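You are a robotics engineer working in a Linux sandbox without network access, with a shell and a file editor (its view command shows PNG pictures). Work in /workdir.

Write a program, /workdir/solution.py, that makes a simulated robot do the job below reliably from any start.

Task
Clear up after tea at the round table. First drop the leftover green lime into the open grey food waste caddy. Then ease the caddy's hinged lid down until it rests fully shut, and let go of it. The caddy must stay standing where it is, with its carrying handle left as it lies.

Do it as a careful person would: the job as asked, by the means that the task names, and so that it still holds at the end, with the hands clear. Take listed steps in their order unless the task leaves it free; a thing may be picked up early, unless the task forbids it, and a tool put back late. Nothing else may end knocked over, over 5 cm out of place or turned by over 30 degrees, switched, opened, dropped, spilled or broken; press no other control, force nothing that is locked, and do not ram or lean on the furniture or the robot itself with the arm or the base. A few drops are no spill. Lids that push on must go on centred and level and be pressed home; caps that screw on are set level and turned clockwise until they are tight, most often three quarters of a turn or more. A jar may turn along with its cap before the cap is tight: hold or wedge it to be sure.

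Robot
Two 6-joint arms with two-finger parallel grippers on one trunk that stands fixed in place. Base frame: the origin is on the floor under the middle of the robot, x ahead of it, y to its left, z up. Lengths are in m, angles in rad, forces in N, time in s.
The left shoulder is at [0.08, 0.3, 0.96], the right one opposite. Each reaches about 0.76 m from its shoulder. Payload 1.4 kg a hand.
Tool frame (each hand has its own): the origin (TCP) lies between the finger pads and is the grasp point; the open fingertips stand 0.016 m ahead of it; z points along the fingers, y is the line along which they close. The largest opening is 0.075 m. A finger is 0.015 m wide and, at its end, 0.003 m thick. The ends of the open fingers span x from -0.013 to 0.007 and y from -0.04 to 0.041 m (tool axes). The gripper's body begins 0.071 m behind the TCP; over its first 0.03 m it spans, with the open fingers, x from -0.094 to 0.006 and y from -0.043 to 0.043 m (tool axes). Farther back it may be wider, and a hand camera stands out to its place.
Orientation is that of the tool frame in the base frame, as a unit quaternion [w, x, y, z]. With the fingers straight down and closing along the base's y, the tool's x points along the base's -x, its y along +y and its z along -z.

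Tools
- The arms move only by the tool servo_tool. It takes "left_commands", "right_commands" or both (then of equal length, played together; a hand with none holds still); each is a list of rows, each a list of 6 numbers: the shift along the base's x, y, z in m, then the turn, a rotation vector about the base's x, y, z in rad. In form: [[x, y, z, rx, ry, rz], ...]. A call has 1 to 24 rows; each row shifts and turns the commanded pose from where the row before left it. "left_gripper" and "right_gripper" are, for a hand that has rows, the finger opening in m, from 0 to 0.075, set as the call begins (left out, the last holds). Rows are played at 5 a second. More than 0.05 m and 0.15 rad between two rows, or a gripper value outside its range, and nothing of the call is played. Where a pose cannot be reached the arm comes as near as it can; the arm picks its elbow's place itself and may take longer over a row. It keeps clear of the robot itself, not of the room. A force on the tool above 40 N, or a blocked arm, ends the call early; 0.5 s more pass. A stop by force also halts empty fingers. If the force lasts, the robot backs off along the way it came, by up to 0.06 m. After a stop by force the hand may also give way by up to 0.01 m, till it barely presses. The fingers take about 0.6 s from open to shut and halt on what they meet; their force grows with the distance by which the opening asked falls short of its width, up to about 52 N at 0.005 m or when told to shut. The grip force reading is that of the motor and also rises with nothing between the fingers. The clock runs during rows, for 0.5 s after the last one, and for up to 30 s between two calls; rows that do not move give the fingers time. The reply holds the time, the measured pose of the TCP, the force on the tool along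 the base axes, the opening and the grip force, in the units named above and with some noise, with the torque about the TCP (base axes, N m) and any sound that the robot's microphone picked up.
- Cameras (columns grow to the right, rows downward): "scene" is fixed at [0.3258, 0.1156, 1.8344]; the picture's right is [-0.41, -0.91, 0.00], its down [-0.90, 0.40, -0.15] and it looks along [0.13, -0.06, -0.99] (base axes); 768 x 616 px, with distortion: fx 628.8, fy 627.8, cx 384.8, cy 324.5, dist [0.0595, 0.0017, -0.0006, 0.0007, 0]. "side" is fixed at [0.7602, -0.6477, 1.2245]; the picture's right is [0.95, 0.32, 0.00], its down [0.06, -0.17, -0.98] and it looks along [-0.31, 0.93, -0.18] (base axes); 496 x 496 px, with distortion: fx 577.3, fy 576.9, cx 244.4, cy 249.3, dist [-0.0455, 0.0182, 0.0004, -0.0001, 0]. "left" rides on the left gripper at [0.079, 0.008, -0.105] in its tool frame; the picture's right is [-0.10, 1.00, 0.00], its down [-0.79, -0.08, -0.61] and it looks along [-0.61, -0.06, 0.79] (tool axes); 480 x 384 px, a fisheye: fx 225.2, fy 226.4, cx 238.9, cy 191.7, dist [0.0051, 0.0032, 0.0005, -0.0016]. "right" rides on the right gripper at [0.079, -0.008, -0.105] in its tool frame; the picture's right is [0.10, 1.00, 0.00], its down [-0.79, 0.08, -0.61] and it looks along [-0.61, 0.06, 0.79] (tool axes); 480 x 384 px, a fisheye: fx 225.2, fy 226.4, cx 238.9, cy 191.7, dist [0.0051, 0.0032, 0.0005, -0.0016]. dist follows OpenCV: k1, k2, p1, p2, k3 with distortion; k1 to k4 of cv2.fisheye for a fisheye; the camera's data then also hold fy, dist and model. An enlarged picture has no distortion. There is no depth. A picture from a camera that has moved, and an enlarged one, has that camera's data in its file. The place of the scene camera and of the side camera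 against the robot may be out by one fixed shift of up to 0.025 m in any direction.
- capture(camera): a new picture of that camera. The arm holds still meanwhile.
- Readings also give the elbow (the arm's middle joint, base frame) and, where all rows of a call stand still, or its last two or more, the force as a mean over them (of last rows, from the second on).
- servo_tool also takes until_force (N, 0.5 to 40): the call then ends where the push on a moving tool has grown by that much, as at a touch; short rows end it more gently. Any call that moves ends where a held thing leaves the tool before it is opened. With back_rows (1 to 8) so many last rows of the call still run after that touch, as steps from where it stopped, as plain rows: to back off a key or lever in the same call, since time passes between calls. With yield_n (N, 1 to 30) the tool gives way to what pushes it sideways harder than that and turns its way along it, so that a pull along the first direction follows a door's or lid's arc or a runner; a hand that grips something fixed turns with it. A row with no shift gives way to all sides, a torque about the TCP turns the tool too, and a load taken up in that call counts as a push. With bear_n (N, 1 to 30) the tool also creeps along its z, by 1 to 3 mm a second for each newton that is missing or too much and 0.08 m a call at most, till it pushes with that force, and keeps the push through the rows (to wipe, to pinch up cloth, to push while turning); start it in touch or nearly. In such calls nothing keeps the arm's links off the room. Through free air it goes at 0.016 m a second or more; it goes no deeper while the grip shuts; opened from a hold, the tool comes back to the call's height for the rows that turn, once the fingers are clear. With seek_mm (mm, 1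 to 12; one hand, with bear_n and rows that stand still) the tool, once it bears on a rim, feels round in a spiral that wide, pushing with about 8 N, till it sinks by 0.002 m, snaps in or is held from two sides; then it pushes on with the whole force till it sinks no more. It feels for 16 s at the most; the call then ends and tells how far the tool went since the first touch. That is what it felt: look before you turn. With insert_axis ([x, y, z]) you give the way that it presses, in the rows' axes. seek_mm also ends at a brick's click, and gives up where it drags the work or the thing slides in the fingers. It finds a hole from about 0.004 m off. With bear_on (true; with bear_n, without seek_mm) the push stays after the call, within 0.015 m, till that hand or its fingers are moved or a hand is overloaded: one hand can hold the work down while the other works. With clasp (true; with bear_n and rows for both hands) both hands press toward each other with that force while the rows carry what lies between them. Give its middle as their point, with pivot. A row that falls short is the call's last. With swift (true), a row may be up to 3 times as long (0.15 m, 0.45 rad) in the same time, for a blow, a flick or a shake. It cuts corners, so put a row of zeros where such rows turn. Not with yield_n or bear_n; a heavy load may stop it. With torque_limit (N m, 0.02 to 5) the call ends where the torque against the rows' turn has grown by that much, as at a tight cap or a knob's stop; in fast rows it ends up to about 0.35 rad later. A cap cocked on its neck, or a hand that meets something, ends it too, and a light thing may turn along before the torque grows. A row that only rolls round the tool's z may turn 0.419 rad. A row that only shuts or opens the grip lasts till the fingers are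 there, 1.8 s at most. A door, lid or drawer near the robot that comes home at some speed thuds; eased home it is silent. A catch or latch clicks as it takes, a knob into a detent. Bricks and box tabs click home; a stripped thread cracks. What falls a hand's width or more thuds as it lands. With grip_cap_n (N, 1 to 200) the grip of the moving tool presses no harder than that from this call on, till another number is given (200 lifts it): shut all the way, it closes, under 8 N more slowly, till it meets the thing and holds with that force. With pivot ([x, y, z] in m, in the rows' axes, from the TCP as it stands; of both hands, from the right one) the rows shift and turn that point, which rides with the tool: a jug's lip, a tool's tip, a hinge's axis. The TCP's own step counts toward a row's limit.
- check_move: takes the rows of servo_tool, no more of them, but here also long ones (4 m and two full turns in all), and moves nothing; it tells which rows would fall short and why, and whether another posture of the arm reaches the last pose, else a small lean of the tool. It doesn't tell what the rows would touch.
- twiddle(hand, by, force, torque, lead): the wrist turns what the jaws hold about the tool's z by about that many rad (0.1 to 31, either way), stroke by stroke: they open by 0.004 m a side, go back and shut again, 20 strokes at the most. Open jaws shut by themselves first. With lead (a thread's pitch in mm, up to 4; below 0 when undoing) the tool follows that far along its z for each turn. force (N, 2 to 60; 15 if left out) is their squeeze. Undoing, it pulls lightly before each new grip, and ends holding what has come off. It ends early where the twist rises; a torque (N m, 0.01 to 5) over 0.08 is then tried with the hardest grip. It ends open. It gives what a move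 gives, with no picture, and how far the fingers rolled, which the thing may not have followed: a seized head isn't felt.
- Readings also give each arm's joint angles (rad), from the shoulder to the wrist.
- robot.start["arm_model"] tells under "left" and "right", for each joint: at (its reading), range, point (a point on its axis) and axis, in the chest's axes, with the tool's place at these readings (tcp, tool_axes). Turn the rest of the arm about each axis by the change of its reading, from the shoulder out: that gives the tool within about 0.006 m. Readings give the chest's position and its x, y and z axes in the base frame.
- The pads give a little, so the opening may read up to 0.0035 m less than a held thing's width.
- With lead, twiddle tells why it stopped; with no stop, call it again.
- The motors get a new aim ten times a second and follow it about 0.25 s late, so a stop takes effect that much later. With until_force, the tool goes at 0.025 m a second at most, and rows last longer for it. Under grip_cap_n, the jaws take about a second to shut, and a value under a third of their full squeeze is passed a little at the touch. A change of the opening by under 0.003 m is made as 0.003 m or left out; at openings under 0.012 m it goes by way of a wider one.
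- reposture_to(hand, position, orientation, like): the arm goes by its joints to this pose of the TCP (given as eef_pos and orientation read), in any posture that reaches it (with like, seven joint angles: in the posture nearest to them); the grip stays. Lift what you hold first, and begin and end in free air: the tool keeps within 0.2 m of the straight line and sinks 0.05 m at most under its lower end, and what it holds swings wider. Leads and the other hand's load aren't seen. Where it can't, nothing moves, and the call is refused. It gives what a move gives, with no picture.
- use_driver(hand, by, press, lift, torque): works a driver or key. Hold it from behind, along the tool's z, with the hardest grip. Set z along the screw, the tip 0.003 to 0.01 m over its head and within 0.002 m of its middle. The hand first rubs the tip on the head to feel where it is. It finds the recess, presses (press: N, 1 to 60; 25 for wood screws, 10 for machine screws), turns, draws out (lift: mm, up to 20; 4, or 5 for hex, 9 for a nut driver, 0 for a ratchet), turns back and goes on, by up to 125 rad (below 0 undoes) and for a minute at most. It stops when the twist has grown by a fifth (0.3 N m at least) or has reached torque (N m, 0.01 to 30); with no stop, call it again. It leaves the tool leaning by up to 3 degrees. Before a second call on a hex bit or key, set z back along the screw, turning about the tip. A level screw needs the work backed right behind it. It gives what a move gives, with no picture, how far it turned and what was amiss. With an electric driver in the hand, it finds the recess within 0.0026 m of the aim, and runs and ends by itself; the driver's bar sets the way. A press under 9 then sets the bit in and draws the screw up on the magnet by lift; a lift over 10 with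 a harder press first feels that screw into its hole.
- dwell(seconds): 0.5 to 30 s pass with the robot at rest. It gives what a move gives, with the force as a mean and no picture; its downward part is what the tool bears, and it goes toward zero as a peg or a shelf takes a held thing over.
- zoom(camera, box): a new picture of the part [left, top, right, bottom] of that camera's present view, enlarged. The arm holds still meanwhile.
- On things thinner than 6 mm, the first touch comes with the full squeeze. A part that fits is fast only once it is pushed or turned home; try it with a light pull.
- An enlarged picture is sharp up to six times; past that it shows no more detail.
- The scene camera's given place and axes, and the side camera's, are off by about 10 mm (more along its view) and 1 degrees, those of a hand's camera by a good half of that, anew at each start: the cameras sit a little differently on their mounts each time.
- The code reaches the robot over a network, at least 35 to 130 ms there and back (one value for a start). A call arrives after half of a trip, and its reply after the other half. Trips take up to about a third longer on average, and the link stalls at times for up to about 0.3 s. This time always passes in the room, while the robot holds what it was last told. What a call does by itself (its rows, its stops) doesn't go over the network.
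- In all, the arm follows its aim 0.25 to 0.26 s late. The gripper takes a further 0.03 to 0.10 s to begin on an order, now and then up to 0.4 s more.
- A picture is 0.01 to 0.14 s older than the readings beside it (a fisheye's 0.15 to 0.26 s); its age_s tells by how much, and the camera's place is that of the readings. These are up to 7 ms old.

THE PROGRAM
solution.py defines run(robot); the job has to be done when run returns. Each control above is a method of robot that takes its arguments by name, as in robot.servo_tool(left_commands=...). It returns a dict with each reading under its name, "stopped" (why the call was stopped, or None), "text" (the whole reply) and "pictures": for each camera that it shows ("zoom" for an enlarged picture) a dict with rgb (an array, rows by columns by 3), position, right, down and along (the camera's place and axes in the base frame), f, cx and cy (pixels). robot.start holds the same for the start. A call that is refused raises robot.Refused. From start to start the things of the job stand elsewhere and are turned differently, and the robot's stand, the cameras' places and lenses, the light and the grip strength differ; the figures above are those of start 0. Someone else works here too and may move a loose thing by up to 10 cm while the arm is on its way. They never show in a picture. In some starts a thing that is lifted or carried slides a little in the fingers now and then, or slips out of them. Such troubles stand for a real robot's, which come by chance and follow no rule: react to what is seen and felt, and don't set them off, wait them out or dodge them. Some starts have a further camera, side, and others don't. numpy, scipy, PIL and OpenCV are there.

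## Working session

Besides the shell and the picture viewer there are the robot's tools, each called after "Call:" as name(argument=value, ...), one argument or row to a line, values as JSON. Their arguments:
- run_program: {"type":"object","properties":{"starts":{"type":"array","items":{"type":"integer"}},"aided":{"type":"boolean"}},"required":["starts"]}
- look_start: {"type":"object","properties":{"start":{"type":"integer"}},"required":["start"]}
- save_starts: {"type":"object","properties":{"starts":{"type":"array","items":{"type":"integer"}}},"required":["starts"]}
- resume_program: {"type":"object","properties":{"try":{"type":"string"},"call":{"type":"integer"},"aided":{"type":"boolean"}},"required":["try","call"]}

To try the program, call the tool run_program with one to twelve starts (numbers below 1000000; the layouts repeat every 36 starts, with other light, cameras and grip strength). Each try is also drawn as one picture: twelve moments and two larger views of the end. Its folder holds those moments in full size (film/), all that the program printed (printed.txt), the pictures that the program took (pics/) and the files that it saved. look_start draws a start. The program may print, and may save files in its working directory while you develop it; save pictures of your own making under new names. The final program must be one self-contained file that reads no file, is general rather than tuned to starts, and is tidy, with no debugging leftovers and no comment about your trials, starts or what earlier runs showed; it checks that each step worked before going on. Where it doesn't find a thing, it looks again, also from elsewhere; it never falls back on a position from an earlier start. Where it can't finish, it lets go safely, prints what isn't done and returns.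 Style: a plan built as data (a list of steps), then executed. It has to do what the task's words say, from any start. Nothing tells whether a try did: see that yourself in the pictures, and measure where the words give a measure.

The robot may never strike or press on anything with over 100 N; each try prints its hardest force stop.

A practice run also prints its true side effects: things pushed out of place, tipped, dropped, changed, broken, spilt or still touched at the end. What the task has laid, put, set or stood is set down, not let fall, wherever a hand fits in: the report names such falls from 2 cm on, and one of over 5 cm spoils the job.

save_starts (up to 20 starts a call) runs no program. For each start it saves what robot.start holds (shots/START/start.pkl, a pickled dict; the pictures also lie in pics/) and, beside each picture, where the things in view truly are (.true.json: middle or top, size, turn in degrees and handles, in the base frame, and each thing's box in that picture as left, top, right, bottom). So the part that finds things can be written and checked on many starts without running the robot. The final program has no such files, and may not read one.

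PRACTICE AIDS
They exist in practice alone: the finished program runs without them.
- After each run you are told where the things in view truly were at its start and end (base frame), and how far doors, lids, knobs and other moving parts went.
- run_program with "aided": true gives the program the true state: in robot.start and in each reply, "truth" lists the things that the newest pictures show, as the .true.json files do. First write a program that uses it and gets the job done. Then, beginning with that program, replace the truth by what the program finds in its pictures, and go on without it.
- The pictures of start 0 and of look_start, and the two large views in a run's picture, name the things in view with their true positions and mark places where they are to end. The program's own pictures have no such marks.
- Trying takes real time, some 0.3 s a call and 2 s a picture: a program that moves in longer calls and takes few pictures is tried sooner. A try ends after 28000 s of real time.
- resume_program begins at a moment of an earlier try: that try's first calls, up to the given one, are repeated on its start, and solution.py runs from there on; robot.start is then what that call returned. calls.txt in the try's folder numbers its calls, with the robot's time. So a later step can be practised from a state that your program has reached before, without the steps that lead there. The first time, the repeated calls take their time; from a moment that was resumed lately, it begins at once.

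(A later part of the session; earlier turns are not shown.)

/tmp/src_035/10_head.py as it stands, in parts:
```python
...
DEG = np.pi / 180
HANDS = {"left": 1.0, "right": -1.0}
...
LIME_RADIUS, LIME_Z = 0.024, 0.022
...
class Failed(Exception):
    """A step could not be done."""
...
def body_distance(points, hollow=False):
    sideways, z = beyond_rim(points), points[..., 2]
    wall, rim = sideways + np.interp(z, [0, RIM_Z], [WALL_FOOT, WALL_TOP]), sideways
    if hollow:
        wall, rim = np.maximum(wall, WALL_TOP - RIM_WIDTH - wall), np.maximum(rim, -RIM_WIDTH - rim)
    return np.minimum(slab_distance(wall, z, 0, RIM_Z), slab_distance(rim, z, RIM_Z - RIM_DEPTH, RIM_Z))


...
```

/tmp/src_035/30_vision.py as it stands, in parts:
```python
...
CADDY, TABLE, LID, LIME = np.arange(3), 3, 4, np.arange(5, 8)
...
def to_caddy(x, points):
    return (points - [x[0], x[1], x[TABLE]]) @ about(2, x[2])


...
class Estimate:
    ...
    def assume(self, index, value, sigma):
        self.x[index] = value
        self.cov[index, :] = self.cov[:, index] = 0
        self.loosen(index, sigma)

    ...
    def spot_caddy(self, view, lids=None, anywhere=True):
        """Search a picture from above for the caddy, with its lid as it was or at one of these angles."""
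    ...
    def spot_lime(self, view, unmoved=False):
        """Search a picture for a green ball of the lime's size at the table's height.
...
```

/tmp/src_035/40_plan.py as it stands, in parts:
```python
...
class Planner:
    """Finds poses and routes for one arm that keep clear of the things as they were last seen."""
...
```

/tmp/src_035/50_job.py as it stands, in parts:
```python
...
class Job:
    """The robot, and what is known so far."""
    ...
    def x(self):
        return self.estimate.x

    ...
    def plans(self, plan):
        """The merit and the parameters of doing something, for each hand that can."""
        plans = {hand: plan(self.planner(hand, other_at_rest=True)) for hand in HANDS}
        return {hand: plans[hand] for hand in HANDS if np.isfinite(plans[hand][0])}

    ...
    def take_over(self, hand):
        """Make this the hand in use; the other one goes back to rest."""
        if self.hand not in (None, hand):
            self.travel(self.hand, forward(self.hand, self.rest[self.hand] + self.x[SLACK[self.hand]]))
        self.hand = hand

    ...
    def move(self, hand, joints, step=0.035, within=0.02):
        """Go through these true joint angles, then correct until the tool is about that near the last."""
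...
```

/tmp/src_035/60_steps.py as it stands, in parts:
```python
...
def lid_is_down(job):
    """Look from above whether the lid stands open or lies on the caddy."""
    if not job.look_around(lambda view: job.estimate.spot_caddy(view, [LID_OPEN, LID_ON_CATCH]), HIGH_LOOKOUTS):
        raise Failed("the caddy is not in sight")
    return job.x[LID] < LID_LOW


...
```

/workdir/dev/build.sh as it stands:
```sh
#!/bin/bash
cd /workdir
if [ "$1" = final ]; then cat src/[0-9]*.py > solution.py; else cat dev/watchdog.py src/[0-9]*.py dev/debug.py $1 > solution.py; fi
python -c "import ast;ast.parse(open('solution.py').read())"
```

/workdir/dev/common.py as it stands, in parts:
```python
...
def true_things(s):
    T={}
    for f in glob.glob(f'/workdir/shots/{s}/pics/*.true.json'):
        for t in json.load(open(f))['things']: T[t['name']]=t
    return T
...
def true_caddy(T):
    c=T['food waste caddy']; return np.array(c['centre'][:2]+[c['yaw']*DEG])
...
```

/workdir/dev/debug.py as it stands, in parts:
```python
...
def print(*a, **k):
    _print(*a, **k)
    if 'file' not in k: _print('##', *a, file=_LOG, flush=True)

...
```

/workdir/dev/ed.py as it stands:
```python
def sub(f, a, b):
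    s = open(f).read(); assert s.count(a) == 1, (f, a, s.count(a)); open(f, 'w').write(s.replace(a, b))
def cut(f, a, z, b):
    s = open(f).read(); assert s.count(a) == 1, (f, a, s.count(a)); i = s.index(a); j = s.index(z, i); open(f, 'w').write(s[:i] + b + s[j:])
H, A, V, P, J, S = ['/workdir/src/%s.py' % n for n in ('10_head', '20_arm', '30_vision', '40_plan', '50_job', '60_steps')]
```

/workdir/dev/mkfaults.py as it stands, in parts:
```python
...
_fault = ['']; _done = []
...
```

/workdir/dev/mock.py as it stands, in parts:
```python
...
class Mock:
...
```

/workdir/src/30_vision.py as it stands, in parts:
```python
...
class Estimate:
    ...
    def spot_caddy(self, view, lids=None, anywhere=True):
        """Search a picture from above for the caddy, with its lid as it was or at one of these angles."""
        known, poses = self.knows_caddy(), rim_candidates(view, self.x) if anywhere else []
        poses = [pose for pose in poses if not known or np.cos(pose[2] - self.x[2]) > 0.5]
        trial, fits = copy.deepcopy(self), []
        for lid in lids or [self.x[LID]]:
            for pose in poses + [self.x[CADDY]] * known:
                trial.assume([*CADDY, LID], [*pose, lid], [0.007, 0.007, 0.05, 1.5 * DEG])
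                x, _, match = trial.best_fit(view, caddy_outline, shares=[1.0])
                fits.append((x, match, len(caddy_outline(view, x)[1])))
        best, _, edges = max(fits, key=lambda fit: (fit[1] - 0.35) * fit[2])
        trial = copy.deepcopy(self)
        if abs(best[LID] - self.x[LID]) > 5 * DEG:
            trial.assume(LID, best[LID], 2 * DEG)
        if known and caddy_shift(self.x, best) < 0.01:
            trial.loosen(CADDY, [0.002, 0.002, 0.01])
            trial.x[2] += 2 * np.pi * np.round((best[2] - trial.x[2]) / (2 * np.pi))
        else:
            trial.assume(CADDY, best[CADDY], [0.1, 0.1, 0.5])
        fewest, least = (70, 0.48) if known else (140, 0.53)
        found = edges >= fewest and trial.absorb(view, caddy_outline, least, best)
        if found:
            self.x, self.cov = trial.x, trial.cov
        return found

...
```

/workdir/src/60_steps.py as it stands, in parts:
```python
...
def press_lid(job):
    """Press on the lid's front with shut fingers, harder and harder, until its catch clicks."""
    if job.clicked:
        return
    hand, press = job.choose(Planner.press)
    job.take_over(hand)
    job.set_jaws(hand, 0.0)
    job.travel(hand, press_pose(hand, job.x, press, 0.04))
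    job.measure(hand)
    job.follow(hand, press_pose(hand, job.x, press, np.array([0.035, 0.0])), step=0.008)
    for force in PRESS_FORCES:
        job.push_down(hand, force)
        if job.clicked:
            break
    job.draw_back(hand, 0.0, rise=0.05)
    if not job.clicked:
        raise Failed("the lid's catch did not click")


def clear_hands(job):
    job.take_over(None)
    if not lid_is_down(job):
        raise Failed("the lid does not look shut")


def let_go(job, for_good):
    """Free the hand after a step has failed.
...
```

View /workdir/dev/a.png

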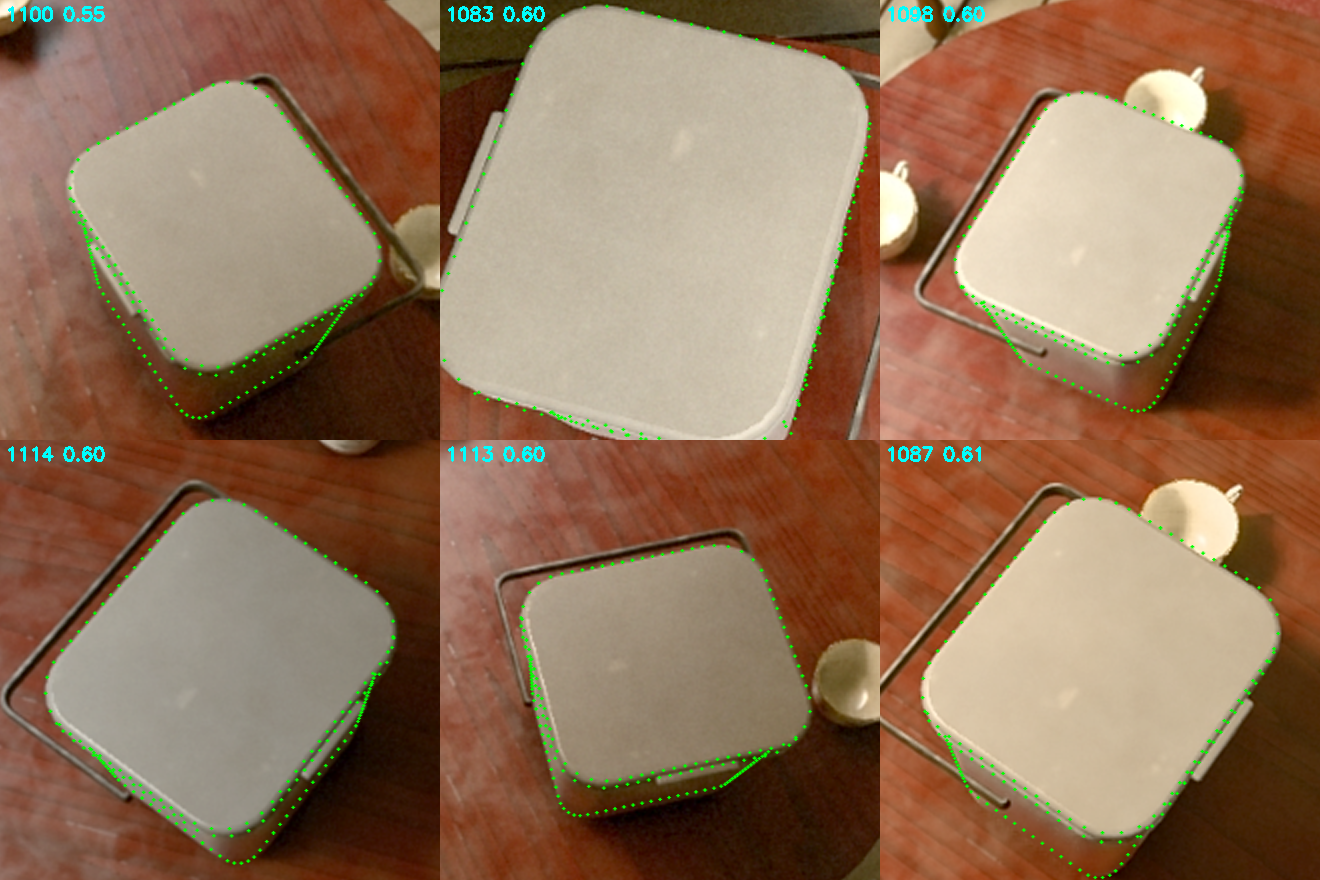

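```bash
cd /workdir; python - <<'E'
exec(open('dev/ed.py').read())
sub(V,"fewest, least = (70, 0.48) if known","fewest, least = (55, 0.48) if known")
sub(S,'''        raise Failed("the lid's catch did not click")
''','''        raise Failed("the lid's catch did not click")
    job.estimate.assume(LID, 0.0, 1.5 * DEG)
''')
sub(S,'''    job.take_over(None)
    if not lid_is_down(job):
        raise Failed("the lid does not look shut")
''','''    job.take_over(None)
    shut = lid_is_down(job)
    job.take_over(None)
    if not shut:
        raise Failed("the lid does not look shut")
''')
E
cat dev/mkfaults.py; cat dev/x_faults.py | cut -c1-220; grep -h "^## Could" runs/0[0-3]*/printed.txt runs/0[0-3]*/log.txt | cut -c1-90 | sort | uniq -c | sort -rn | head -30
```

```text
# usage: python dev/mkfaults.py layout:fault ... > dev/x_faults.py
exec(open('/workdir/dev/common.py').read())
F={}
for a in sys.argv[1:]:
    s,f=a.split(':'); F[tuple(true_things(int(s)%36)['food waste caddy']['centre'][:2])]=f
print('\n_FAULTS =',F)
print(r'''
_fault = ['']; _done = []
_init = Job.__init__
def _i(self, robot):
    _init(self, robot)
    c = _truth(robot.start).get('food waste caddy', {}).get('centre', [0, 0])
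    _fault[0] = _FAULTS.get(tuple(c[:2]), ''); print('fault', _fault[0])
Job.__init__ = _i
_send = Job.send
def _sd(self, hand, rows):
    f = _fault[0]
    if f.startswith('slip') and self.carrying and not _done:
        share = float(f[4:]); _cnt.append(1)
        if (share < 1 and len(_cnt) == 1) or (share >= 1 and len(_cnt) == 2):
            _done.append(1); k = max(1, int(len(rows) * (share % 1)))
            for call in np.array_split(rows[:k], (k + 23) // 24): self.call(self.robot.servo_tool, **{hand + '_commands': call.tolist()})
            self.call(self.robot.servo_tool, **{hand + '_commands': [[0.0] * 6] * 2, hand + '_gripper': 0.058})
            self.call(self.robot.servo_tool, **{hand + '_commands': [[0.0] * 6] * 3, hand + '_gripper': 0.0})
            rows = rows[k:]
    _send(self, hand, rows)
_cnt = []
Job.send = _sd
def _shift(job, d):
    for a in np.arange(12) * 2.4:
        p = job.x[LIME] + d * np.array([np.cos(a), np.sin(a), 0])
        if body_distance(to_caddy(job.x, p)) > 0.09 and 0.36 < p[0] < 0.62 and all(np.linalg.norm(p[:2] - c) > 0.13 for c in job.cups):
            job.estimate.x = job.x.copy(); job.x[LIME] = p; _log('## believed', p); return
_fl = find_lime
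def find_lime(job):
    _fl(job)
    if _fault[0].startswith('moved') and not _done: _done.append(1); _shift(job, float(_fault[0][5:]))
_al = approach_lime
def approach_lime(job, *a):
    _al(job, *a)
    if _fault[0].startswith('late') and not _done: _done.append(1); _shift(job, float(_fault[0][4:]))
_cc = Job.check_caddy
def _k(self, hand):
    ok = _cc(self, hand)
    if _fault[0].startswith('lid') and self.lid_in_hand and not _done and self.x[LID] < float(_fault[0][3:]) * DEG:
        _done.append(1); raise Failed('injected')
    return ok
Job.check_caddy = _k
_cs = Job.caddy_stayed
def _y(self):
    return _cs(self) and not (_fault[0] == 'never' and self.carrying)
Job.caddy_stayed = _y
''')

_FAULTS = {(0.573, 0.025): 'slip0.9', (0.565, -0.146): 'slip1.3', (0.6, -0.132): 'slip1.6', (0.548, -0.139): 'moved0.1', (0.566, -0.054): 'moved0.06', (0.569, -0.118): 'late0.07', (0.544, -0.174): 'lid65', (0.581, -0.118

_fault = ['']; _done = []
_init = Job.__init__
def _i(self, robot):
    _init(self, robot)
    c = _truth(robot.start).get('food waste caddy', {}).get('centre', [0, 0])
    _fault[0] = _FAULTS.get(tuple(c[:2]), ''); print('fault', _fault[0])
Job.__init__ = _i
_send = Job.send
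def _sd(self, hand, rows):
    f = _fault[0]
    if f.startswith('slip') and self.carrying and not _done:
        share = float(f[4:]); _cnt.append(1)
        if (share < 1 and len(_cnt) == 1) or (share >= 1 and len(_cnt) == 2):
            _done.append(1); k = max(1, int(len(rows) * (share % 1)))
            for call in np.array_split(rows[:k], (k + 23) // 24): self.call(self.robot.servo_tool, **{hand + '_commands': call.tolist()})
            self.call(self.robot.servo_tool, **{hand + '_commands': [[0.0] * 6] * 2, hand + '_gripper': 0.058})
            self.call(self.robot.servo_tool, **{hand + '_commands': [[0.0] * 6] * 3, hand + '_gripper': 0.0})
            rows = rows[k:]
    _send(self, hand, rows)
_cnt = []
Job.send = _sd
def _shift(job, d):
    for a in np.arange(12) * 2.4:
        p = job.x[LIME] + d * np.array([np.cos(a), np.sin(a), 0])
        if body_distance(to_caddy(job.x, p)) > 0.09 and 0.36 < p[0] < 0.62 and all(np.linalg.norm(p[:2] - c) > 0.13 for c in job.cups):
            job.estimate.x = job.x.copy(); job.x[LIME] = p; _log('## believed', p); return
_fl = find_lime
def find_lime(job):
    _fl(job)
    if _fault[0].startswith('moved') and not _done: _done.append(1); _shift(job, float(_fault[0][5:]))
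_al = approach_lime
def approach_lime(job, *a):
    _al(job, *a)
    if _fault[0].startswith('late') and not _done: _done.append(1); _shift(job, float(_fault[0][4:]))
_cc = Job.check_caddy
def _k(self, hand):
    ok = _cc(self, hand)
    if _fault[0].startswith('lid') and self.lid_in_hand and not _done and self.x[LID] < float(_fault[0][3:]) * DEG:
        _done.append(1); raise Failed('injected')
    return ok
Job.check_caddy = _k
_cs = Job.caddy_stayed
def _y(self):
    return _cs(self) and not (_fault[0] == 'never' and self.carrying)
Job.caddy_stayed = _y

      9 ## Could not pick up the lime: things are no longer where they were.
      8 ## Could not find the lime and the cups: the lime is not in sight.
      6 ## Could not pick up the lime: the fingers missed the lime.
      6 ## Could not pick up the lime: neither hand gets there without touching something.
      6 ## Could not drop the lime into the caddy: the caddy is no longer where it was.
      4 ## Could not bring the lime within reach: the lime lies out of reach.
      3 ## Could not bring the lime within reach: the left arm did not get where it was sent.
      2 ## Could not see that the lime is in the caddy: the lime is not in sight.
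      2 ## Could not press the lid home: the right arm was stopped: stopped in row 3 (right hand):
      2 ## Could not pick up the lime: the lime is no longer where it was.
      2 ## Could not pick up the lime: the lime has slipped out.
      2 ## Could not ease the lid down: injected.
      2 ## Could not drop the lime into the caddy: the lime has slipped out.
      2 ## Could not bring the lime within reach: the fingers missed the lime.
      1 ## Could not pick up the lime: the left arm did not get where it was sent.
      1 ## Could not ease the lid down: the lid has stayed open.
      1 ## Could not bring the lime within reach: stopped in row 8 (left hand): the force on the t
```

```bash
cd /workdir; python - <<'E'
import glob,re,numpy as np
n=0
for f in sorted(glob.glob('runs/0*_start*/log.txt')):
    L=None; step=''; n+=1
    for l in open(f):
        if l.startswith('## step'): step=l.split()[-1]
        m=re.match(r'(\d+) t[\d.]+ (.*?) ([lr]) (\[.*?\]) op (\S+) Fz \S+ lid (\S+) (\[.*?\])? ?(\[.*?\])?',l)
        if not m or not m[8]: continue
        p=np.array(eval(m[8])); h=np.array([float(a) for a in m[4][1:-1].split()])
        if L is not None and np.linalg.norm(p-L)>0.012 and L[2]<0.75 and p[2]<0.75 and step in('pick_up_lime','survey_table','find_caddy','make_room','draw_lime_near'): print(f[5:-8],m[1],step,L,p,'hand dist %.3f'%np.linalg.norm(h-L),m[5])
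        L=p
print(n)
E
grep -l "slipped" runs/*/printed.txt; ls runs | grep 1009; grep -i -l -E "moved|slid|slip" runs/*/*.txt | head -20; ls runs/036_start1109
```

```text
023_start16 23 draw_lime_near [0.761 0.051 0.743] [0.672 0.082 0.743] hand dist 0.116 0.0375
023_start52 44 draw_lime_near [0.762 0.049 0.744] [0.67  0.078 0.744] hand dist 0.114 0.04
023_start88 25 draw_lime_near [0.764 0.046 0.743] [0.673 0.075 0.743] hand dist 0.110 0.04
025_start124 24 draw_lime_near [0.759 0.051 0.743] [0.65  0.084 0.744] hand dist 0.126 0.0413
025_start160 24 draw_lime_near [0.761 0.05  0.743] [0.658 0.086 0.743] hand dist 0.125 0.0416
025_start52 24 draw_lime_near [0.761 0.048 0.743] [0.652 0.085 0.743] hand dist 0.130 0.0403
025_start88 24 draw_lime_near [0.762 0.047 0.744] [0.653 0.089 0.744] hand dist 0.131 0.04
026_start100 21 pick_up_lime [0.334 0.    0.744] [0.369 0.002 0.743] hand dist 0.074 0.075
026_start196 24 draw_lime_near [0.759 0.052 0.743] [0.649 0.087 0.743] hand dist 0.132 0.0403
026_start72 24 pick_up_lime [ 0.157 -0.016  0.33 ] [0.174 0.086 0.065] hand dist 0.530 0.0
026_start73 43 draw_lime_near [0.733 0.047 0.745] [0.754 0.038 0.745] hand dist 0.039 0.0301
026_start73 62 draw_lime_near [0.755 0.039 0.745] [0.775 0.025 0.745] hand dist 0.041 0.0166
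028_start232 26 draw_lime_near [0.765 0.052 0.743] [0.656 0.087 0.744] hand dist 0.134 0.0413
126
runs/026_start72/printed.txt
runs/026_start73/printed.txt
runs/026_start74/printed.txt
runs/029_start37/printed.txt
030_start1009
runs/026_start72/log.txt
runs/026_start72/printed.txt
runs/026_start73/log.txt
runs/026_start73/printed.txt
runs/026_start74/log.txt
runs/026_start74/printed.txt
runs/026_start75/log.txt
runs/026_start75/printed.txt
runs/026_start76/log.txt
runs/026_start76/printed.txt
runs/029_start37/log.txt
runs/029_start37/printed.txt
calls.txt
chk_012_left.pkl
chk_012_right.pkl
chk_023_left.pkl
chk_038_right.pkl
chk_045_right.pkl
chk_065_left.pkl
chk_070_left.pkl
chk_075_left.pkl
chk_085_left.pkl
chk_090_left.pkl
chk_095_left.pkl
chk_106_right.pkl
film
film.png
fit_008_scene.jpg
fit_012_left.jpg
fit_012_right.jpg
fit_012_scene_right.jpg
fit_014_scene.jpg
fit_023_left.jpg
fit_025_scene.jpg
fit_038_right.jpg
fit_040_scene.jpg
fit_045_right.jpg
fit_051_scene.jpg
fit_061_scene.jpg
fit_063_scene.jpg
fit_063_scene_left.jpg
fit_065_left.jpg
fit_068_scene.jpg
fit_068_scene_left.jpg
fit_070_left.jpg
fit_073_scene.jpg
fit_073_scene_left.jpg
fit_075_left.jpg
fit_083_scene.jpg
fit_083_scene_left.jpg
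fit_085_left.jpg
fit_088_scene.jpg
fit_088_scene_left.jpg
fit_090_left.jpg
fit_093_scene.jpg
fit_093_scene_left.jpg
fit_095_left.jpg
fit_099_scene.jpg
fit_104_scene.jpg
fit_106_right.jpg
fit_115_scene.jpg
log.txt
pics
printed.txt
solution.py
watchdog.txt
```

```bash
cd /workdir; grep -n -B12 -A12 "slipped" runs/029_start37/log.txt | cut -c1-190; grep -n -B25 -A6 "Could not" runs/026_start100/log.txt | cut -c1-190 | head -60
```

```text
67-30 t39.6 right r [0.457 0.049 0.792] op 0.075 Fz 0.5 lid 108.0 [0.565, -0.146, 0.819] [0.472, 0.072, 0.744]   
68-31 t39.6 scene r [0.457 0.049 0.792] op 0.075 Fz 0.5 lid 108.0 [0.565, -0.146, 0.819] [0.472, 0.072, 0.744]   
69-   lime scene False [0.465 0.072 0.747] []
70-   fit right caddy True match 0.78 n 26 lid 108.1 tcp in caddy [-124. -178.   59.] shift [ 1.8  2.2 -0.7] sd [3.8 4.4 5.1]
71-   lime right True [0.467 0.072 0.747] [(0.121, 0.77)]
72-32 t42.6 rows8 d[ 11.  12. -37.] r [0.468 0.06  0.756] op 0.075 Fz 0.9 lid 108.0 [0.565, -0.146, 0.819] [0.472, 0.072, 0.744]   
73-      err [-1.4 -0.8  1.6] [ 0.  -0.4  0.4  0.1 -0.   0.2]
74-33 t46.1 rows7 d[0. 0. 0.] r [0.47  0.062 0.756] op 0.0476 Fz 0.7 lid 108.0 [0.565, -0.146, 0.819] [0.472, 0.072, 0.744]   
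75-34 t48.6 rows7 d[-28. -30.  82.] r [0.439 0.03  0.826] op 0.0454 Fz -2.0 lid 108.0 [0.565, -0.146, 0.819] [0.441, 0.045, 0.812]   
76-      err [-5.4 -6.9 -7.4] [-0.2  0.1  1.1  0.5 -0.1 -0.1]
77-## step drop_lime
78-35 t52.6 rows13 d[ 112. -175.   82.] r [ 0.553 -0.14   0.926] op 0.0226 Fz -3.6 lid 108.0 [0.566, -0.147, 0.819] [0.612, -0.164, 0.75] thud stopped in row 12 (right hand): the held thing 
79:## Could not drop the lime into the caddy: the lime has slipped out.
80-## step survey_table
81-36 t52.6 scene r [ 0.553 -0.14   0.926] op 0.0226 Fz -3.6 lid 108.0 [0.566, -0.147, 0.819] [0.612, -0.164, 0.75]   
82-   fit scene caddy True match 0.83 n 154 lid 108.1 
83-37 t52.6 scene r [ 0.553 -0.14   0.926] op 0.0226 Fz -3.6 lid 108.0 [0.566, -0.147, 0.819] [0.612, -0.164, 0.75]   
84-38 t52.6 scene r [ 0.553 -0.14   0.926] op 0.0226 Fz -3.6 lid 108.0 [0.566, -0.147, 0.819] [0.612, -0.164, 0.75]   
85-   lime scene False [0.467 0.071 0.747] []
86-   plan left 0.53 [ 2.365 -0.328 -1.92   0.04  -0.05   0.312]
87-   plan right 0.94 [ 2.889  0.199 -1.84   0.036 -0.041  0.367]
88-39 t58.7 rows18 d[-64.  38.  66.] r [ 0.491 -0.102  0.985] op 0.0 Fz -0.6 lid 108.0 [0.566, -0.147, 0.819] [0.612, -0.164, 0.75]   
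89-      err [-1.5  1.4  0.2] [-0.1  1.4 -3.   3.  -1.2 -0.3]
90-41 t59.9 right r [ 0.491 -0.102  0.986] op 0.0 Fz -1.1 lid 108.0 [0.566, -0.147, 0.819] [0.612, -0.164, 0.75]   
91-   lime right True [ 0.602 -0.154  0.748] [(0.041, 0.42), (0.028, 0.82), (0.038, 0.6), (0.074, 0.9)]
26-   plan right 0.70 [ 2.828 -0.091 -0.305 -0.001]
27-11 t12.4 rows13 d[-33. -54.  41.] l [0.366 0.243 0.924] op 0.075 Fz -0.1 lid 108.0 [0.569, -0.118, 0.819] [0.334, 0.0, 0.744]   
28-12 t15.4 rows12 d[ -26. -251. -100.] l [ 0.34  -0.005  0.831] op 0.075 Fz 0.8 lid 108.0 [0.569, -0.118, 0.819] [0.334, 0.0, 0.744]   
29-      err [ 1.5 -0.4  1. ] [ 0.1 -0.  -0.3  0.   0.   0.1]
30-14 t16.5 left l [ 0.34  -0.005  0.831] op 0.075 Fz 0.9 lid 108.0 [0.569, -0.118, 0.819] [0.334, 0.0, 0.744]   
31-15 t16.5 scene l [ 0.34  -0.005  0.831] op 0.075 Fz 0.9 lid 108.0 [0.569, -0.118, 0.819] [0.334, 0.0, 0.744]   
32-   lime scene False [0.338 0.    0.747] [(0.032, 0.41), (0.015, 0.44), (0.009, 0.56), (0.012, 0.51)]
33-   fit left caddy False match 0.50 n 80 lid 108.2 tcp in caddy [-216.  144.  107.] shift [ 3.6 -1.1  3.4] sd [6.5 5.2 5. ]
34-   fit left caddy False match 0.57 n 77 lid 108.2 tcp in caddy [-216.  144.  107.] shift [ 3.8 -1.1  1.2] sd [10.9 10.5 10.5]
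35-   fit left caddy True match 0.50 n 80 lid 108.2 tcp in caddy [-212.  143.  110.] shift [ 3.6 -1.1  3.4] sd [2.6 2.4 1.9]
36-   lime left True [ 0.333 -0.001  0.747] [(0.026, 0.73), (0.118, 0.93)]
37-16 t16.5 scene l [ 0.34  -0.005  0.831] op 0.075 Fz 0.9 lid 108.0 [0.569, -0.118, 0.819] [0.334, 0.0, 0.744]   
38-   fit scene caddy True match 0.73 n 224 lid 108.2 
39-17 t20.2 rows7 d[ -9.  10. -51.] l [ 0.33  -0.     0.782] op 0.075 Fz 1.9 lid 108.0 [0.569, -0.118, 0.819] [0.334, 0.0, 0.744]   
40-      err [-2.4  0.7 -0.3] [-0.2 -0.3  0.6 -0.2 -0.1 -0.5]
41-19 t21.3 left l [ 0.33  -0.     0.782] op 0.075 Fz 1.9 lid 108.0 [0.569, -0.118, 0.819] [0.334, 0.0, 0.744]   
42-20 t21.3 scene l [ 0.33  -0.     0.782] op 0.075 Fz 1.9 lid 108.0 [0.569, -0.118, 0.819] [0.334, 0.0, 0.744]   
43-   lime scene False [ 0.333 -0.001  0.747] [(0.032, 0.41), (0.018, 0.49), (0.01, 0.52), (0.013, 0.46)]
44-   fit left caddy True match 0.70 n 42 lid 108.2 tcp in caddy [-223.  148.   62.] shift [-1.1 -0.4  0.3] sd [2.6 2.5 1.9]
45-   lime left True [ 0.333 -0.001  0.747] [(0.034, 0.62), (0.039, 0.52), (0.149, 0.92)]
46-## believed [ 0.403 -0.001  0.747]
47-21 t25.7 rows16 d[ 73.   6. -40.] l [ 0.399 -0.002  0.78 ] op 0.075 Fz 13.1 lid 108.0 [0.576, -0.117, 0.819] [0.369, 0.002, 0.743]   
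48-      err [-3.7 -7.3 36.7] [-0.9 -3.4 -2.1  5.2  0.2  0.2]
49-22 t27.5 rows6 d[  3.   7. -29.] l [ 0.4   -0.001  0.777] op 0.075 Fz 22.0 lid 108.0 [0.576, -0.117, 0.819] [0.369, 0.002, 0.743]   
50-      err [-3.1 -5.2 27.4] [-0.7 -2.6 -1.5  3.9  0.1  0.1]
51:## Could not pick up the lime: the left arm did not get where it was sent.
52-## step survey_table
53-23 t27.5 scene l [ 0.4   -0.001  0.777] op 0.075 Fz 22.0 lid 108.0 [0.576, -0.117, 0.819] [0.369, 0.002, 0.743]   
54-   fit scene caddy True match 0.70 n 212 lid 108.2 
55-24 t27.5 scene l [ 0.4   -0.001  0.777] op 0.075 Fz 22.0 lid 108.0 [0.576, -0.117, 0.819] [0.369, 0.002, 0.743]   
56-25 t27.5 scene l [ 0.4   -0.001  0.777] op 0.075 Fz 22.0 lid 108.0 [0.577, -0.117, 0.819] [0.369, 0.002, 0.743]   
57-   lime scene False [ 0.404 -0.001  0.748] [(0.032, 0.41), (0.01, 0.65), (0.009, 0.56), (0.012, 0.5)]
```

```bash
cd /workdir; export OMP_NUM_THREADS=1 OPENBLAS_NUM_THREADS=1; cat dev/t_moved.py; cat > dev/t_moved2.py <<'E'
exec(open('/workdir/dev/mock.py').read().split("if __name__")[0])
from multiprocessing import Pool
def one(a):
    global M,S
    S,k=a; rng=np.random.default_rng(S*100+k); T=true_things(S); c=np.r_[true_caddy(T),0.725]; L=np.array(T['lime']['centre'])
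    cups=[np.array(t['centre'][:2]) for n,t in T.items() if 'cup' in n]
    for _ in range(100):
        ang=rng.uniform(0,2*np.pi); p=L+rng.uniform(0.04,0.1)*np.array([np.cos(ang),np.sin(ang),0])
        gap=body_distance(to_caddy(c,p))-LIME_RADIUS
        if gap>0.003 and all(np.linalg.norm(p[:2]-u)>0.075 for u in cups) and np.linalg.norm(p[:2]-[0.6,0])<0.33: break
    M=Mock(S,p[:2]); job=Job(M); job.estimate.spot_caddy(None); job.estimate.spot_lime(None); job.cups=cups; job.lime_lies=True
    for h in HANDS: job.move(h,job.rest[h])
    g=job.plans(Planner.grasp); f=job.plans(Planner.fetch) if g else {}; pi=job.plans(Planner.pinch) if not g else {}
    return S,p[:2],to_caddy(c,p)[:2],gap,bool(g),bool(f),bool(pi)
if __name__=='__main__':
    R=Pool(2).map(one,[(s,k) for s in range(36) for k in range(6)])
    print(len(R),'grasp',sum(r[4] for r in R),'fetch',sum(r[5] for r in R),'pinch',sum(r[6] for r in R))
    for r in R:
        if not r[5]: print(r[0],r[1],r[2],'gap %.3f'%r[3],r[4:])
    print(np.sort([r[3] for r in R if r[5]])[:15])
E
time timeout 570 python dev/t_moved2.py
```

```text
exec(open('dev/common.py').read())
from multiprocessing import Pool
def one(s):
    d=load(s); T=true_things(s); x=Estimate().x; x[CADDY]=true_caddy(T); L=np.array(T['lime']['centre'][:2])
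    cups=[np.array(t['centre'][:2]) for n,t in T.items() if 'cup' in n]; rnd=np.random.default_rng(s); out=[]
    for k in range(200):
        a=rnd.uniform(0,6.283); p=L+rnd.uniform(0.04,0.1)*np.array([np.cos(a),np.sin(a)]); x[LIME]=[*p,0.747]
        gap=body_distance(to_caddy(x,x[LIME]))-LIME_RADIUS; cg=min([np.linalg.norm(p-c)-0.065 for c in cups]+[1])
        if gap<0.0 or cg<0.0 or p[0]<0.33: continue
        m=[Planner(h,read_joints(d,h),x,cups,arm_balls(o,read_joints(d,o),0.075),True).grasp()[0] for h,o in [('left','right'),('right','left')]]
        out.append((s,*p,*to_caddy(x,x[LIME])[:2],gap,cg,max(m),min(np.linalg.norm(p-shoulder_axis(h)[:2]) for h in HANDS)))
        if len(out)==10: break
    return out
if __name__=='__main__':
    R=np.array(sum(Pool(2).map(one,range(36)),[])); np.save('/tmp/moved.npy',R)
    bad=np.isinf(R[:,7]); print(len(R),'infeasible',bad.sum())
    for lo,hi in [(0,.01),(.01,.02),(.02,.03),(.03,.04),(.04,.06),(.06,1)]:
        k=(R[:,5]>=lo)&(R[:,5]<hi); print(lo,hi,k.sum(),bad[k].sum(),'weak',(R[k,7]<0.1).sum())
    print(R[bad][:,[0,1,2,3,4,5,6,8]])
216 grasp 204 fetch 204 pinch 6
3 [ 0.51  -0.016] [0.02  0.127] gap 0.028 (False, False, True)
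3 [ 0.419 -0.095] [-0.096  0.096] gap 0.006 (False, False, True)
6 [0.376 0.076] [-0.12   0.049] gap 0.007 (False, False, False)
7 [0.56  0.054] [-0.067  0.104] gap 0.004 (False, False, True)
15 [0.382 0.086] [-0.114  0.079] gap 0.007 (False, False, False)
16 [0.764 0.142] [-0.18 -0.29] gap 0.216 (False, False, True)
16 [0.8   0.055] [-0.246 -0.224] gap 0.200 (False, False, False)
16 [0.789 0.085] [-0.224 -0.247] gap 0.203 (False, False, True)
16 [0.828 0.022] [-0.283 -0.202] gap 0.217 (False, False, False)
16 [ 0.802 -0.012] [-0.272 -0.161] gap 0.186 (False, False, False)
25 [0.385 0.056] [-0.063  0.124] gap 0.025 (False, False, False)
25 [0.406 0.044] [-0.051  0.103] gap 0.003 (False, False, True)
[0.006 0.013 0.014 0.015 0.016 0.022 0.026 0.026 0.028 0.029 0.032 0.033 0.034 0.04  0.043]
real	3m38.943s
user	6m55.913s
sys	0m6.086s
```

```bash
cd /workdir; export OMP_NUM_THREADS=1 OPENBLAS_NUM_THREADS=1; python - <<'E'
exec(open('dev/ed.py').read())
cut('dev/mkfaults.py',"_cc = Job.check_caddy","_cs = Job.caddy_stayed",'''_lca = lid_came_along
def lid_came_along(job):
    ok = _lca(job)
    if _fault[0].startswith('lid') and not _done and job.x[LID] < float(_fault[0][3:]) * DEG:
        _done.append(1); raise Failed('injected')
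    return ok
''')
E
python dev/mkfaults.py 253:slip0.9 256:slip1.3 258:slip1.6 255:moved0.1 261:moved0.06 281:lid65 285:lid35 262:lid20 284:never > dev/x_faults.py; dev/build.sh; timeout 300 python dev/mock.py 1 16; dev/build.sh dev/x_faults.py; head -c 600 dev/x_faults.py
```

```text
1 t103 calls 33 pics 32 room 0.29 cpu 7 L0.5/0.98 R0.4/0.97 r0.9/0.89 r0.4/1.00 r0.8/1.16 rest4.4 r1.0/0.99 r0.4/1.01
16 t129 calls 49 pics 38 room 0.15 cpu 5 l0.7/0.89 L0.4/0.97 l0.4/0.82 l0.4/0.98 l0.4/1.13 rest3.3 l0.7/0.99 l0.6/1.01

_FAULTS = {(0.565, -0.146): 'slip0.9', (0.566, -0.054): 'slip1.3', (0.437, -0.038): 'slip1.6', (0.548, -0.139): 'moved0.1', (0.614, 0.066): 'moved0.06', (0.544, -0.174): 'lid65', (0.581, -0.118): 'lid35', (0.676, 0.027): 'lid20', (0.547, -0.216): 'never'}

_fault = ['']; _done = []
_init = Job.__init__
def _i(self, robot):
    _init(self, robot)
    c = _truth(robot.start).get('food waste caddy', {}).get('centre', [0, 0])
    _fault[0] = _FAULTS.get(tuple(c[:2]), ''); print('fault', _fault[0])
Job.__init__ = _i
_send = Job.send
def _sd(self, hand, rows):
    f = _fault[0]
    if f.startswith(
```

Call:
run_program(
  starts=[253,256,258,255,261,281,285,262,284],
  aided=true,
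)

```text
start 253: the program ran to its end; ended at 267 s after 160 calls; force stops 0; side effects: none; picture: runs/037_start253/film.png
truly, at the start (base frame, m): lime middle [0.472, 0.072, 0.744], turned 65.0 degrees; food waste caddy middle [0.565, -0.146, 0.819], turned -117.0 degrees; food waste caddy lid middle [0.681, -0.207, 1.004], turned to 108.0 degrees (shut 0.0, open 108.0); food waste caddy handle middle [0.648, -0.19, 0.878], turned to -94.0 degrees (shut -94.0, open 94.0); cornflower teacup middle [0.778, -0.259, 0.754], turned -59.0 degrees
truly, at the end (base frame, m): lime middle [0.615, -0.161, 0.753], turned 80.0 degrees; food waste caddy middle [0.565, -0.147, 0.819], turned -118.0 degrees; food waste caddy lid middle [0.564, -0.146, 0.92], turned to -0.0 degrees (shut 0.0, open 108.0); food waste caddy handle middle [0.648, -0.19, 0.878], turned to -94.0 degrees (shut -94.0, open 94.0); cloth-bound book middle [0.057, -0.627, 1.0], turned 134.0 degrees; cloth-bound book middle [0.024, -0.594, 0.995], turned 137.0 degrees; cloth-bound book middle [0.087, -0.66, 1.006], turned 134.0 degrees; cloth-bound book middle [0.121, -0.691, 1.011], turned 134.0 degrees; cloth-bound book middle [0.153, -0.724, 1.017], turned 135.0 degrees; cornflower teacup middle [0.778, -0.259, 0.754], turned -59.0 degrees
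truly, parts that move: food waste caddy lid turns from 0 (shut) to 108 (open) degrees: 108 at the start, -0 to 108 on the way, -0 at the end; food waste caddy handle turns from -94 (shut) to 94 (open) degrees: -94 at the start, -94 to -94 on the way, -94 at the end
fault slip0.9
Could not pick up the lime: the lime is no longer where it was.
Could not pick up the lime: things are no longer where they were.
Could not pick up the lime: the lime has slipped out.
The lime is in the caddy, and the lid is shut.

start 256: the program ran to its end; ended at 380 s after 244 calls; force stops 0; side effects: bowl lime on the floor; picture: runs/037_start256/film.png
truly, at the start (base frame, m): lime middle [0.371, -0.02, 0.744], turned -157.0 degrees; food waste caddy middle [0.566, -0.054, 0.819], turned -122.0 degrees; food waste caddy lid middle [0.677, -0.122, 1.004], turned to 108.0 degrees (shut 0.0, open 108.0); food waste caddy handle middle [0.645, -0.103, 0.878], turned to -94.0 degrees (shut -94.0, open 94.0); cornflower teacup middle [0.724, -0.204, 0.754], turned -59.0 degrees
truly, at the end (base frame, m): lime middle [-0.17, 1.359, 0.02], turned 35.0 degrees; food waste caddy middle [0.566, -0.054, 0.819], turned -122.0 degrees; food waste caddy lid middle [0.677, -0.122, 1.004], turned to 108.0 degrees (shut 0.0, open 108.0); food waste caddy handle middle [0.645, -0.103, 0.878], turned to -94.0 degrees (shut -94.0, open 94.0); cornflower teacup middle [0.724, -0.204, 0.754], turned -59.0 degrees; cloth-bound book middle [0.059, -0.63, 0.995], turned 137.0 degrees; cloth-bound book middle [0.092, -0.662, 1.0], turned 134.0 degrees; cloth-bound book middle [0.122, -0.695, 1.006], turned 134.0 degrees; cloth-bound book middle [0.156, -0.727, 1.011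], turned 134.0 degrees
truly, parts that move: food waste caddy lid turns from 0 (shut) to 108 (open) degrees: 108 at the start, 108 to 108 on the way, 108 at the end; food waste caddy handle turns from -94 (shut) to 94 (open) degrees: -94 at the start, -94 to -94 on the way, -94 at the end
fault slip1.3
Could not drop the lime into the caddy: the lime has slipped out.
Could not find the lime and the cups: the lime is not in sight.
Could not find the lime and the cups: the lime is not in sight.
Could not find the lime and the cups: the lime is not in sight.
Could not find the lime and the cups: the lime is not in sight.
Could not find the lime and the cups: the lime is not in sight.
Could not find the lime and the cups: the lime is not in sight.
Not done: find the lime and the cups; bring the lime within reach; pick up the lime; drop the lime into the caddy; see that the lime is in the caddy; take the lid by its edge; ease the lid down; press the lid home; take the hands clear.

start 258: the program ran to its end; ended at 175 s after 100 calls; force stops 0; side effects: none; picture: runs/037_start258/film.png
truly, at the start (base frame, m): lime middle [0.358, 0.112, 0.744], turned -47.0 degrees; food waste caddy middle [0.437, -0.038, 0.819], turned -40.0 degrees; food waste caddy lid middle [0.522, 0.061, 1.004], turned to 108.0 degrees (shut 0.0, open 108.0); food waste caddy handle middle [0.498, 0.033, 0.878], turned to -94.0 degrees (shut -94.0, open 94.0); cornflower teacup middle [0.641, -0.121, 0.754], turned -59.0 degrees
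truly, at the end (base frame, m): lime middle [0.4, -0.049, 0.749], turned 157.0 degrees; food waste caddy middle [0.437, -0.038, 0.819], turned -41.0 degrees; food waste caddy lid middle [0.436, -0.039, 0.92], turned to -0.0 degrees (shut 0.0, open 108.0); food waste caddy handle middle [0.498, 0.033, 0.878], turned to -94.0 degrees (shut -94.0, open 94.0); cornflower teacup middle [0.641, -0.121, 0.754], turned -59.0 degrees; cloth-bound book middle [0.057, -0.627, 1.0], turned 134.0 degrees; cloth-bound book middle [0.024, -0.594, 0.995], turned 137.0 degrees; cloth-bound book middle [0.087, -0.66, 1.006], turned 134.0 degrees; cloth-bound book middle [0.121, -0.691, 1.011], turned 134.0 degrees; cloth-bound book middle [0.153, -0.724, 1.017], turned 135.0 degrees
truly, parts that move: food waste caddy lid turns from 0 (shut) to 108 (open) degrees: 108 at the start, -0 to 108 on the way, -0 at the end; food waste caddy handle turns from -94 (shut) to 94 (open) degrees: -94 at the start, -94 to -94 on the way, -94 at the end
fault slip1.6
Could not drop the lime into the caddy: the lime has slipped out.
The lime is in the caddy, and the lid is shut.

start 255: the program ran to its end; ended at 226 s after 126 calls; force stops 0; side effects: none; picture: runs/037_start255/film.png
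truly, at the start (base frame, m): lime middle [0.437, -0.015, 0.744], turned -163.0 degrees; food waste caddy middle [0.548, -0.139, 0.819], turned 26.0 degrees; food waste caddy lid middle [0.491, -0.022, 1.004], turned to 108.0 degrees (shut 0.0, open 108.0); food waste caddy handle middle [0.507, -0.055, 0.878], turned to -94.0 degrees (shut -94.0, open 94.0); cornflower teacup middle [0.723, -0.283, 0.754], turned -59.0 degrees
truly, at the end (base frame, m): lime middle [0.581, -0.104, 0.748], turned 99.0 degrees; food waste caddy middle [0.548, -0.139, 0.819], turned 26.0 degrees; food waste caddy lid middle [0.548, -0.14, 0.92], turned to -0.0 degrees (shut 0.0, open 108.0); food waste caddy handle middle [0.507, -0.055, 0.878], turned to -94.0 degrees (shut -94.0, open 94.0); cornflower teacup middle [0.723, -0.283, 0.754], turned -59.0 degrees; cloth-bound book middle [0.059, -0.63, 0.995], turned 137.0 degrees; cloth-bound book middle [0.092, -0.662, 1.0], turned 134.0 degrees; cloth-bound book middle [0.156, -0.727, 1.011], turned 134.0 degrees
truly, parts that move: food waste caddy lid turns from 0 (shut) to 108 (open) degrees: 108 at the start, -0 to 108 on the way, -0 at the end; food waste caddy handle turns from -94 (shut) to 94 (open) degrees: -94 at the start, -94 to -94 on the way, -94 at the end
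fault moved0.1
Could not pick up the lime: things are no longer where they were.
The lime is in the caddy, and the lid is shut.

start 261: the program ran to its end; ended at 205 s after 116 calls; force stops 0; side effects: none; picture: runs/037_start261/film.png
truly, at the start (base frame, m): lime middle [0.35, 0.108, 0.744], turned 87.0 degrees; food waste caddy middle [0.614, 0.066, 0.819], turned -80.0 degrees; food waste caddy lid middle [0.743, 0.089, 1.004], turned to 108.0 degrees (shut 0.0, open 108.0); food waste caddy handle middle [0.707, 0.082, 0.878], turned to -94.0 degrees (shut -94.0, open 94.0)
truly, at the end (base frame, m): lime middle [0.647, 0.135, 0.749], turned -147.0 degrees; food waste caddy middle [0.615, 0.067, 0.819], turned -80.0 degrees; food waste caddy lid middle [0.614, 0.066, 0.92], turned to -0.0 degrees (shut 0.0, open 108.0); cloth-bound book middle [0.057, -0.627, 1.0], turned 134.0 degrees; cloth-bound book middle [0.024, -0.594, 0.995], turned 137.0 degrees; cloth-bound book middle [0.087, -0.66, 1.006], turned 134.0 degrees; cloth-bound book middle [0.121, -0.691, 1.011], turned 134.0 degrees; food waste caddy handle middle [0.708, 0.083, 0.878], turned to -94.0 degrees (shut -94.0, open 94.0); cloth-bound book middle [0.153, -0.724, 1.017], turned 135.0 degrees
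truly, parts that move: food waste caddy lid turns from 0 (shut) to 108 (open) degrees: 108 at the start, -0 to 108 on the way, -0 at the end; food waste caddy handle turns from -94 (shut) to 94 (open) degrees: -94 at the start, -94 to -94 on the way, -94 at the end
fault moved0.06
Could not pick up the lime: things are no longer where they were.
The lime is in the caddy, and the lid is shut.

start 281: the program ran to its end; ended at 227 s after 129 calls; force stops 0; side effects: none; picture: runs/037_start281/film.png
truly, at the start (base frame, m): lime middle [0.408, 0.112, 0.744], turned 76.0 degrees; food waste caddy middle [0.544, -0.174, 0.819], turned -54.0 degrees; food waste caddy lid middle [0.65, -0.097, 1.004], turned to 108.0 degrees (shut 0.0, open 108.0); food waste caddy handle middle [0.62, -0.119, 0.878], turned to -94.0 degrees (shut -94.0, open 94.0); cornflower teacup middle [0.775, -0.256, 0.754], turned -59.0 degrees
truly, at the end (base frame, m): lime middle [0.616, -0.184, 0.749], turned 128.0 degrees; food waste caddy middle [0.545, -0.174, 0.819], turned -54.0 degrees; food waste caddy lid middle [0.544, -0.174, 0.92], turned to -0.0 degrees (shut 0.0, open 108.0); food waste caddy handle middle [0.62, -0.118, 0.878], turned to -94.0 degrees (shut -94.0, open 94.0); cloth-bound book middle [0.024, -0.594, 0.995], turned 137.0 degrees; cornflower teacup middle [0.775, -0.256, 0.754], turned -59.0 degrees
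truly, parts that move: food waste caddy lid turns from 0 (shut) to 108 (open) degrees: 108 at the start, -0 to 108 on the way, -0 at the end; food waste caddy handle turns from -94 (shut) to 94 (open) degrees: -94 at the start, -94 to -94 on the way, -94 at the end
fault lid65
Could not ease the lid down: injected.
The lime is in the caddy, and the lid is shut.

start 285: the program ran to its end; ended at 239 s after 131 calls; force stops 0; side effects: none; picture: runs/037_start285/film.png
truly, at the start (base frame, m): lime middle [0.389, 0.004, 0.744], turned -68.0 degrees; food waste caddy middle [0.581, -0.118, 0.819], turned -58.0 degrees; food waste caddy lid middle [0.691, -0.049, 1.004], turned to 108.0 degrees (shut 0.0, open 108.0); cornflower teacup middle [0.689, -0.317, 0.754], turned -59.0 degrees; food waste caddy handle middle [0.66, -0.069, 0.878], turned to -94.0 degrees (shut -94.0, open 94.0)
truly, at the end (base frame, m): lime middle [0.603, -0.075, 0.751], turned -17.0 degrees; food waste caddy middle [0.581, -0.118, 0.819], turned -58.0 degrees; food waste caddy lid middle [0.58, -0.118, 0.92], turned to -0.0 degrees (shut 0.0, open 108.0); cornflower teacup middle [0.689, -0.317, 0.754], turned -59.0 degrees; food waste caddy handle middle [0.661, -0.069, 0.878], turned to -94.0 degrees (shut -94.0, open 94.0)
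truly, parts that move: food waste caddy lid turns from 0 (shut) to 108 (open) degrees: 108 at the start, -0 to 108 on the way, -0 at the end; food waste caddy handle turns from -94 (shut) to 94 (open) degrees: -94 at the start, -94 to -94 on the way, -94 at the end
fault lid35
Could not ease the lid down: injected.
The lime is in the caddy, and the lid is shut.

start 262: the program ran to its end; ended at 196 s after 98 calls; force stops 0; side effects: none; picture: runs/037_start262/film.png
truly, at the start (base frame, m): lime middle [0.486, 0.133, 0.744], turned -31.0 degrees; food waste caddy middle [0.676, 0.027, 0.819], turned 27.0 degrees; food waste caddy lid middle [0.618, 0.143, 1.004], turned to 108.0 degrees (shut 0.0, open 108.0); food waste caddy handle middle [0.634, 0.111, 0.878], turned to -94.0 degrees (shut -94.0, open 94.0); cornflower teacup middle [0.754, -0.181, 0.754], turned -59.0 degrees
truly, at the end (base frame, m): lime middle [0.636, -0.032, 0.749], turned 73.0 degrees; food waste caddy middle [0.676, 0.026, 0.819], turned 26.0 degrees; food waste caddy lid middle [0.677, 0.025, 0.92], turned to -0.0 degrees (shut 0.0, open 108.0); food waste caddy handle middle [0.635, 0.11, 0.878], turned to -94.0 degrees (shut -94.0, open 94.0); cloth-bound book middle [0.057, -0.627, 1.0], turned 134.0 degrees; cloth-bound book middle [0.024, -0.594, 0.995], turned 137.0 degrees; cloth-bound book middle [0.087, -0.66, 1.006], turned 134.0 degrees; cloth-bound book middle [0.121, -0.691, 1.011], turned 134.0 degrees; cloth-bound book middle [0.153, -0.724, 1.017], turned 135.0 degrees
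truly, parts that move: food waste caddy lid turns from 0 (shut) to 108 (open) degrees: 108 at the start, -0 to 108 on the way, -0 at the end; food waste caddy handle turns from -94 (shut) to 94 (open) degrees: -94 at the start, -94 to -94 on the way, -94 at the end
fault lid20
Could not ease the lid down: injected.
The lime is in the caddy, and the lid is shut.

start 284: the program ran to its end; ended at 86 s after 56 calls; force stops 0; side effects: none; picture: runs/037_start284/film.png
truly, at the start (base frame, m): lime middle [0.431, 0.001, 0.744], turned 163.0 degrees; food waste caddy middle [0.547, -0.216, 0.819], turned -42.0 degrees; food waste caddy lid middle [0.634, -0.119, 1.004], turned to 108.0 degrees (shut 0.0, open 108.0); food waste caddy handle middle [0.61, -0.146, 0.878], turned to -94.0 degrees (shut -94.0, open 94.0); cloth-bound book middle [0.024, -0.594, 0.995], turned 137.0 degrees; cloth-bound book middle [0.057, -0.627, 1.0], turned 134.0 degrees; cloth-bound book middle [0.087, -0.66, 1.006], turned 134.0 degrees
truly, at the end (base frame, m): lime middle [0.432, 0.001, 0.744], turned 162.0 degrees; food waste caddy middle [0.547, -0.216, 0.819], turned -42.0 degrees; food waste caddy lid middle [0.634, -0.119, 1.004], turned to 108.0 degrees (shut 0.0, open 108.0); cloth-bound book middle [0.024, -0.594, 0.995], turned 137.0 degrees; cloth-bound book middle [0.057, -0.627, 1.0], turned 134.0 degrees; cloth-bound book middle [0.087, -0.66, 1.006], turned 134.0 degrees; cloth-bound book middle [0.121, -0.691, 1.011], turned 134.0 degrees; food waste caddy handle middle [0.61, -0.146, 0.878], turned to -94.0 degrees (shut -94.0, open 94.0); cloth-bound book middle [-0.01, -0.563, 0.622], turned 137.0 degrees; cloth-bound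 book middle [-0.042, -0.529, 0.617], turned 137.0 degrees
truly, parts that move: food waste caddy lid turns from 0 (shut) to 108 (open) degrees: 108 at the start, 108 to 108 on the way, 108 at the end; food waste caddy handle turns from -94 (shut) to 94 (open) degrees: -94 at the start, -94 to -94 on the way, -94 at the end
fault never
Could not drop the lime into the caddy: the caddy is no longer where it was.
Could not drop the lime into the caddy: the caddy is no longer where it was.
Could not drop the lime into the caddy: the caddy is no longer where it was.
Could not drop the lime into the caddy: the caddy is no longer where it was.
Could not drop the lime into the caddy: the caddy is no longer where it was.
Could not drop the lime into the caddy: the caddy is no longer where it was.
Not done: drop the lime into the caddy; see that the lime is in the caddy; take the lid by its edge; ease the lid down; press the lid home; take the hands clear.
```

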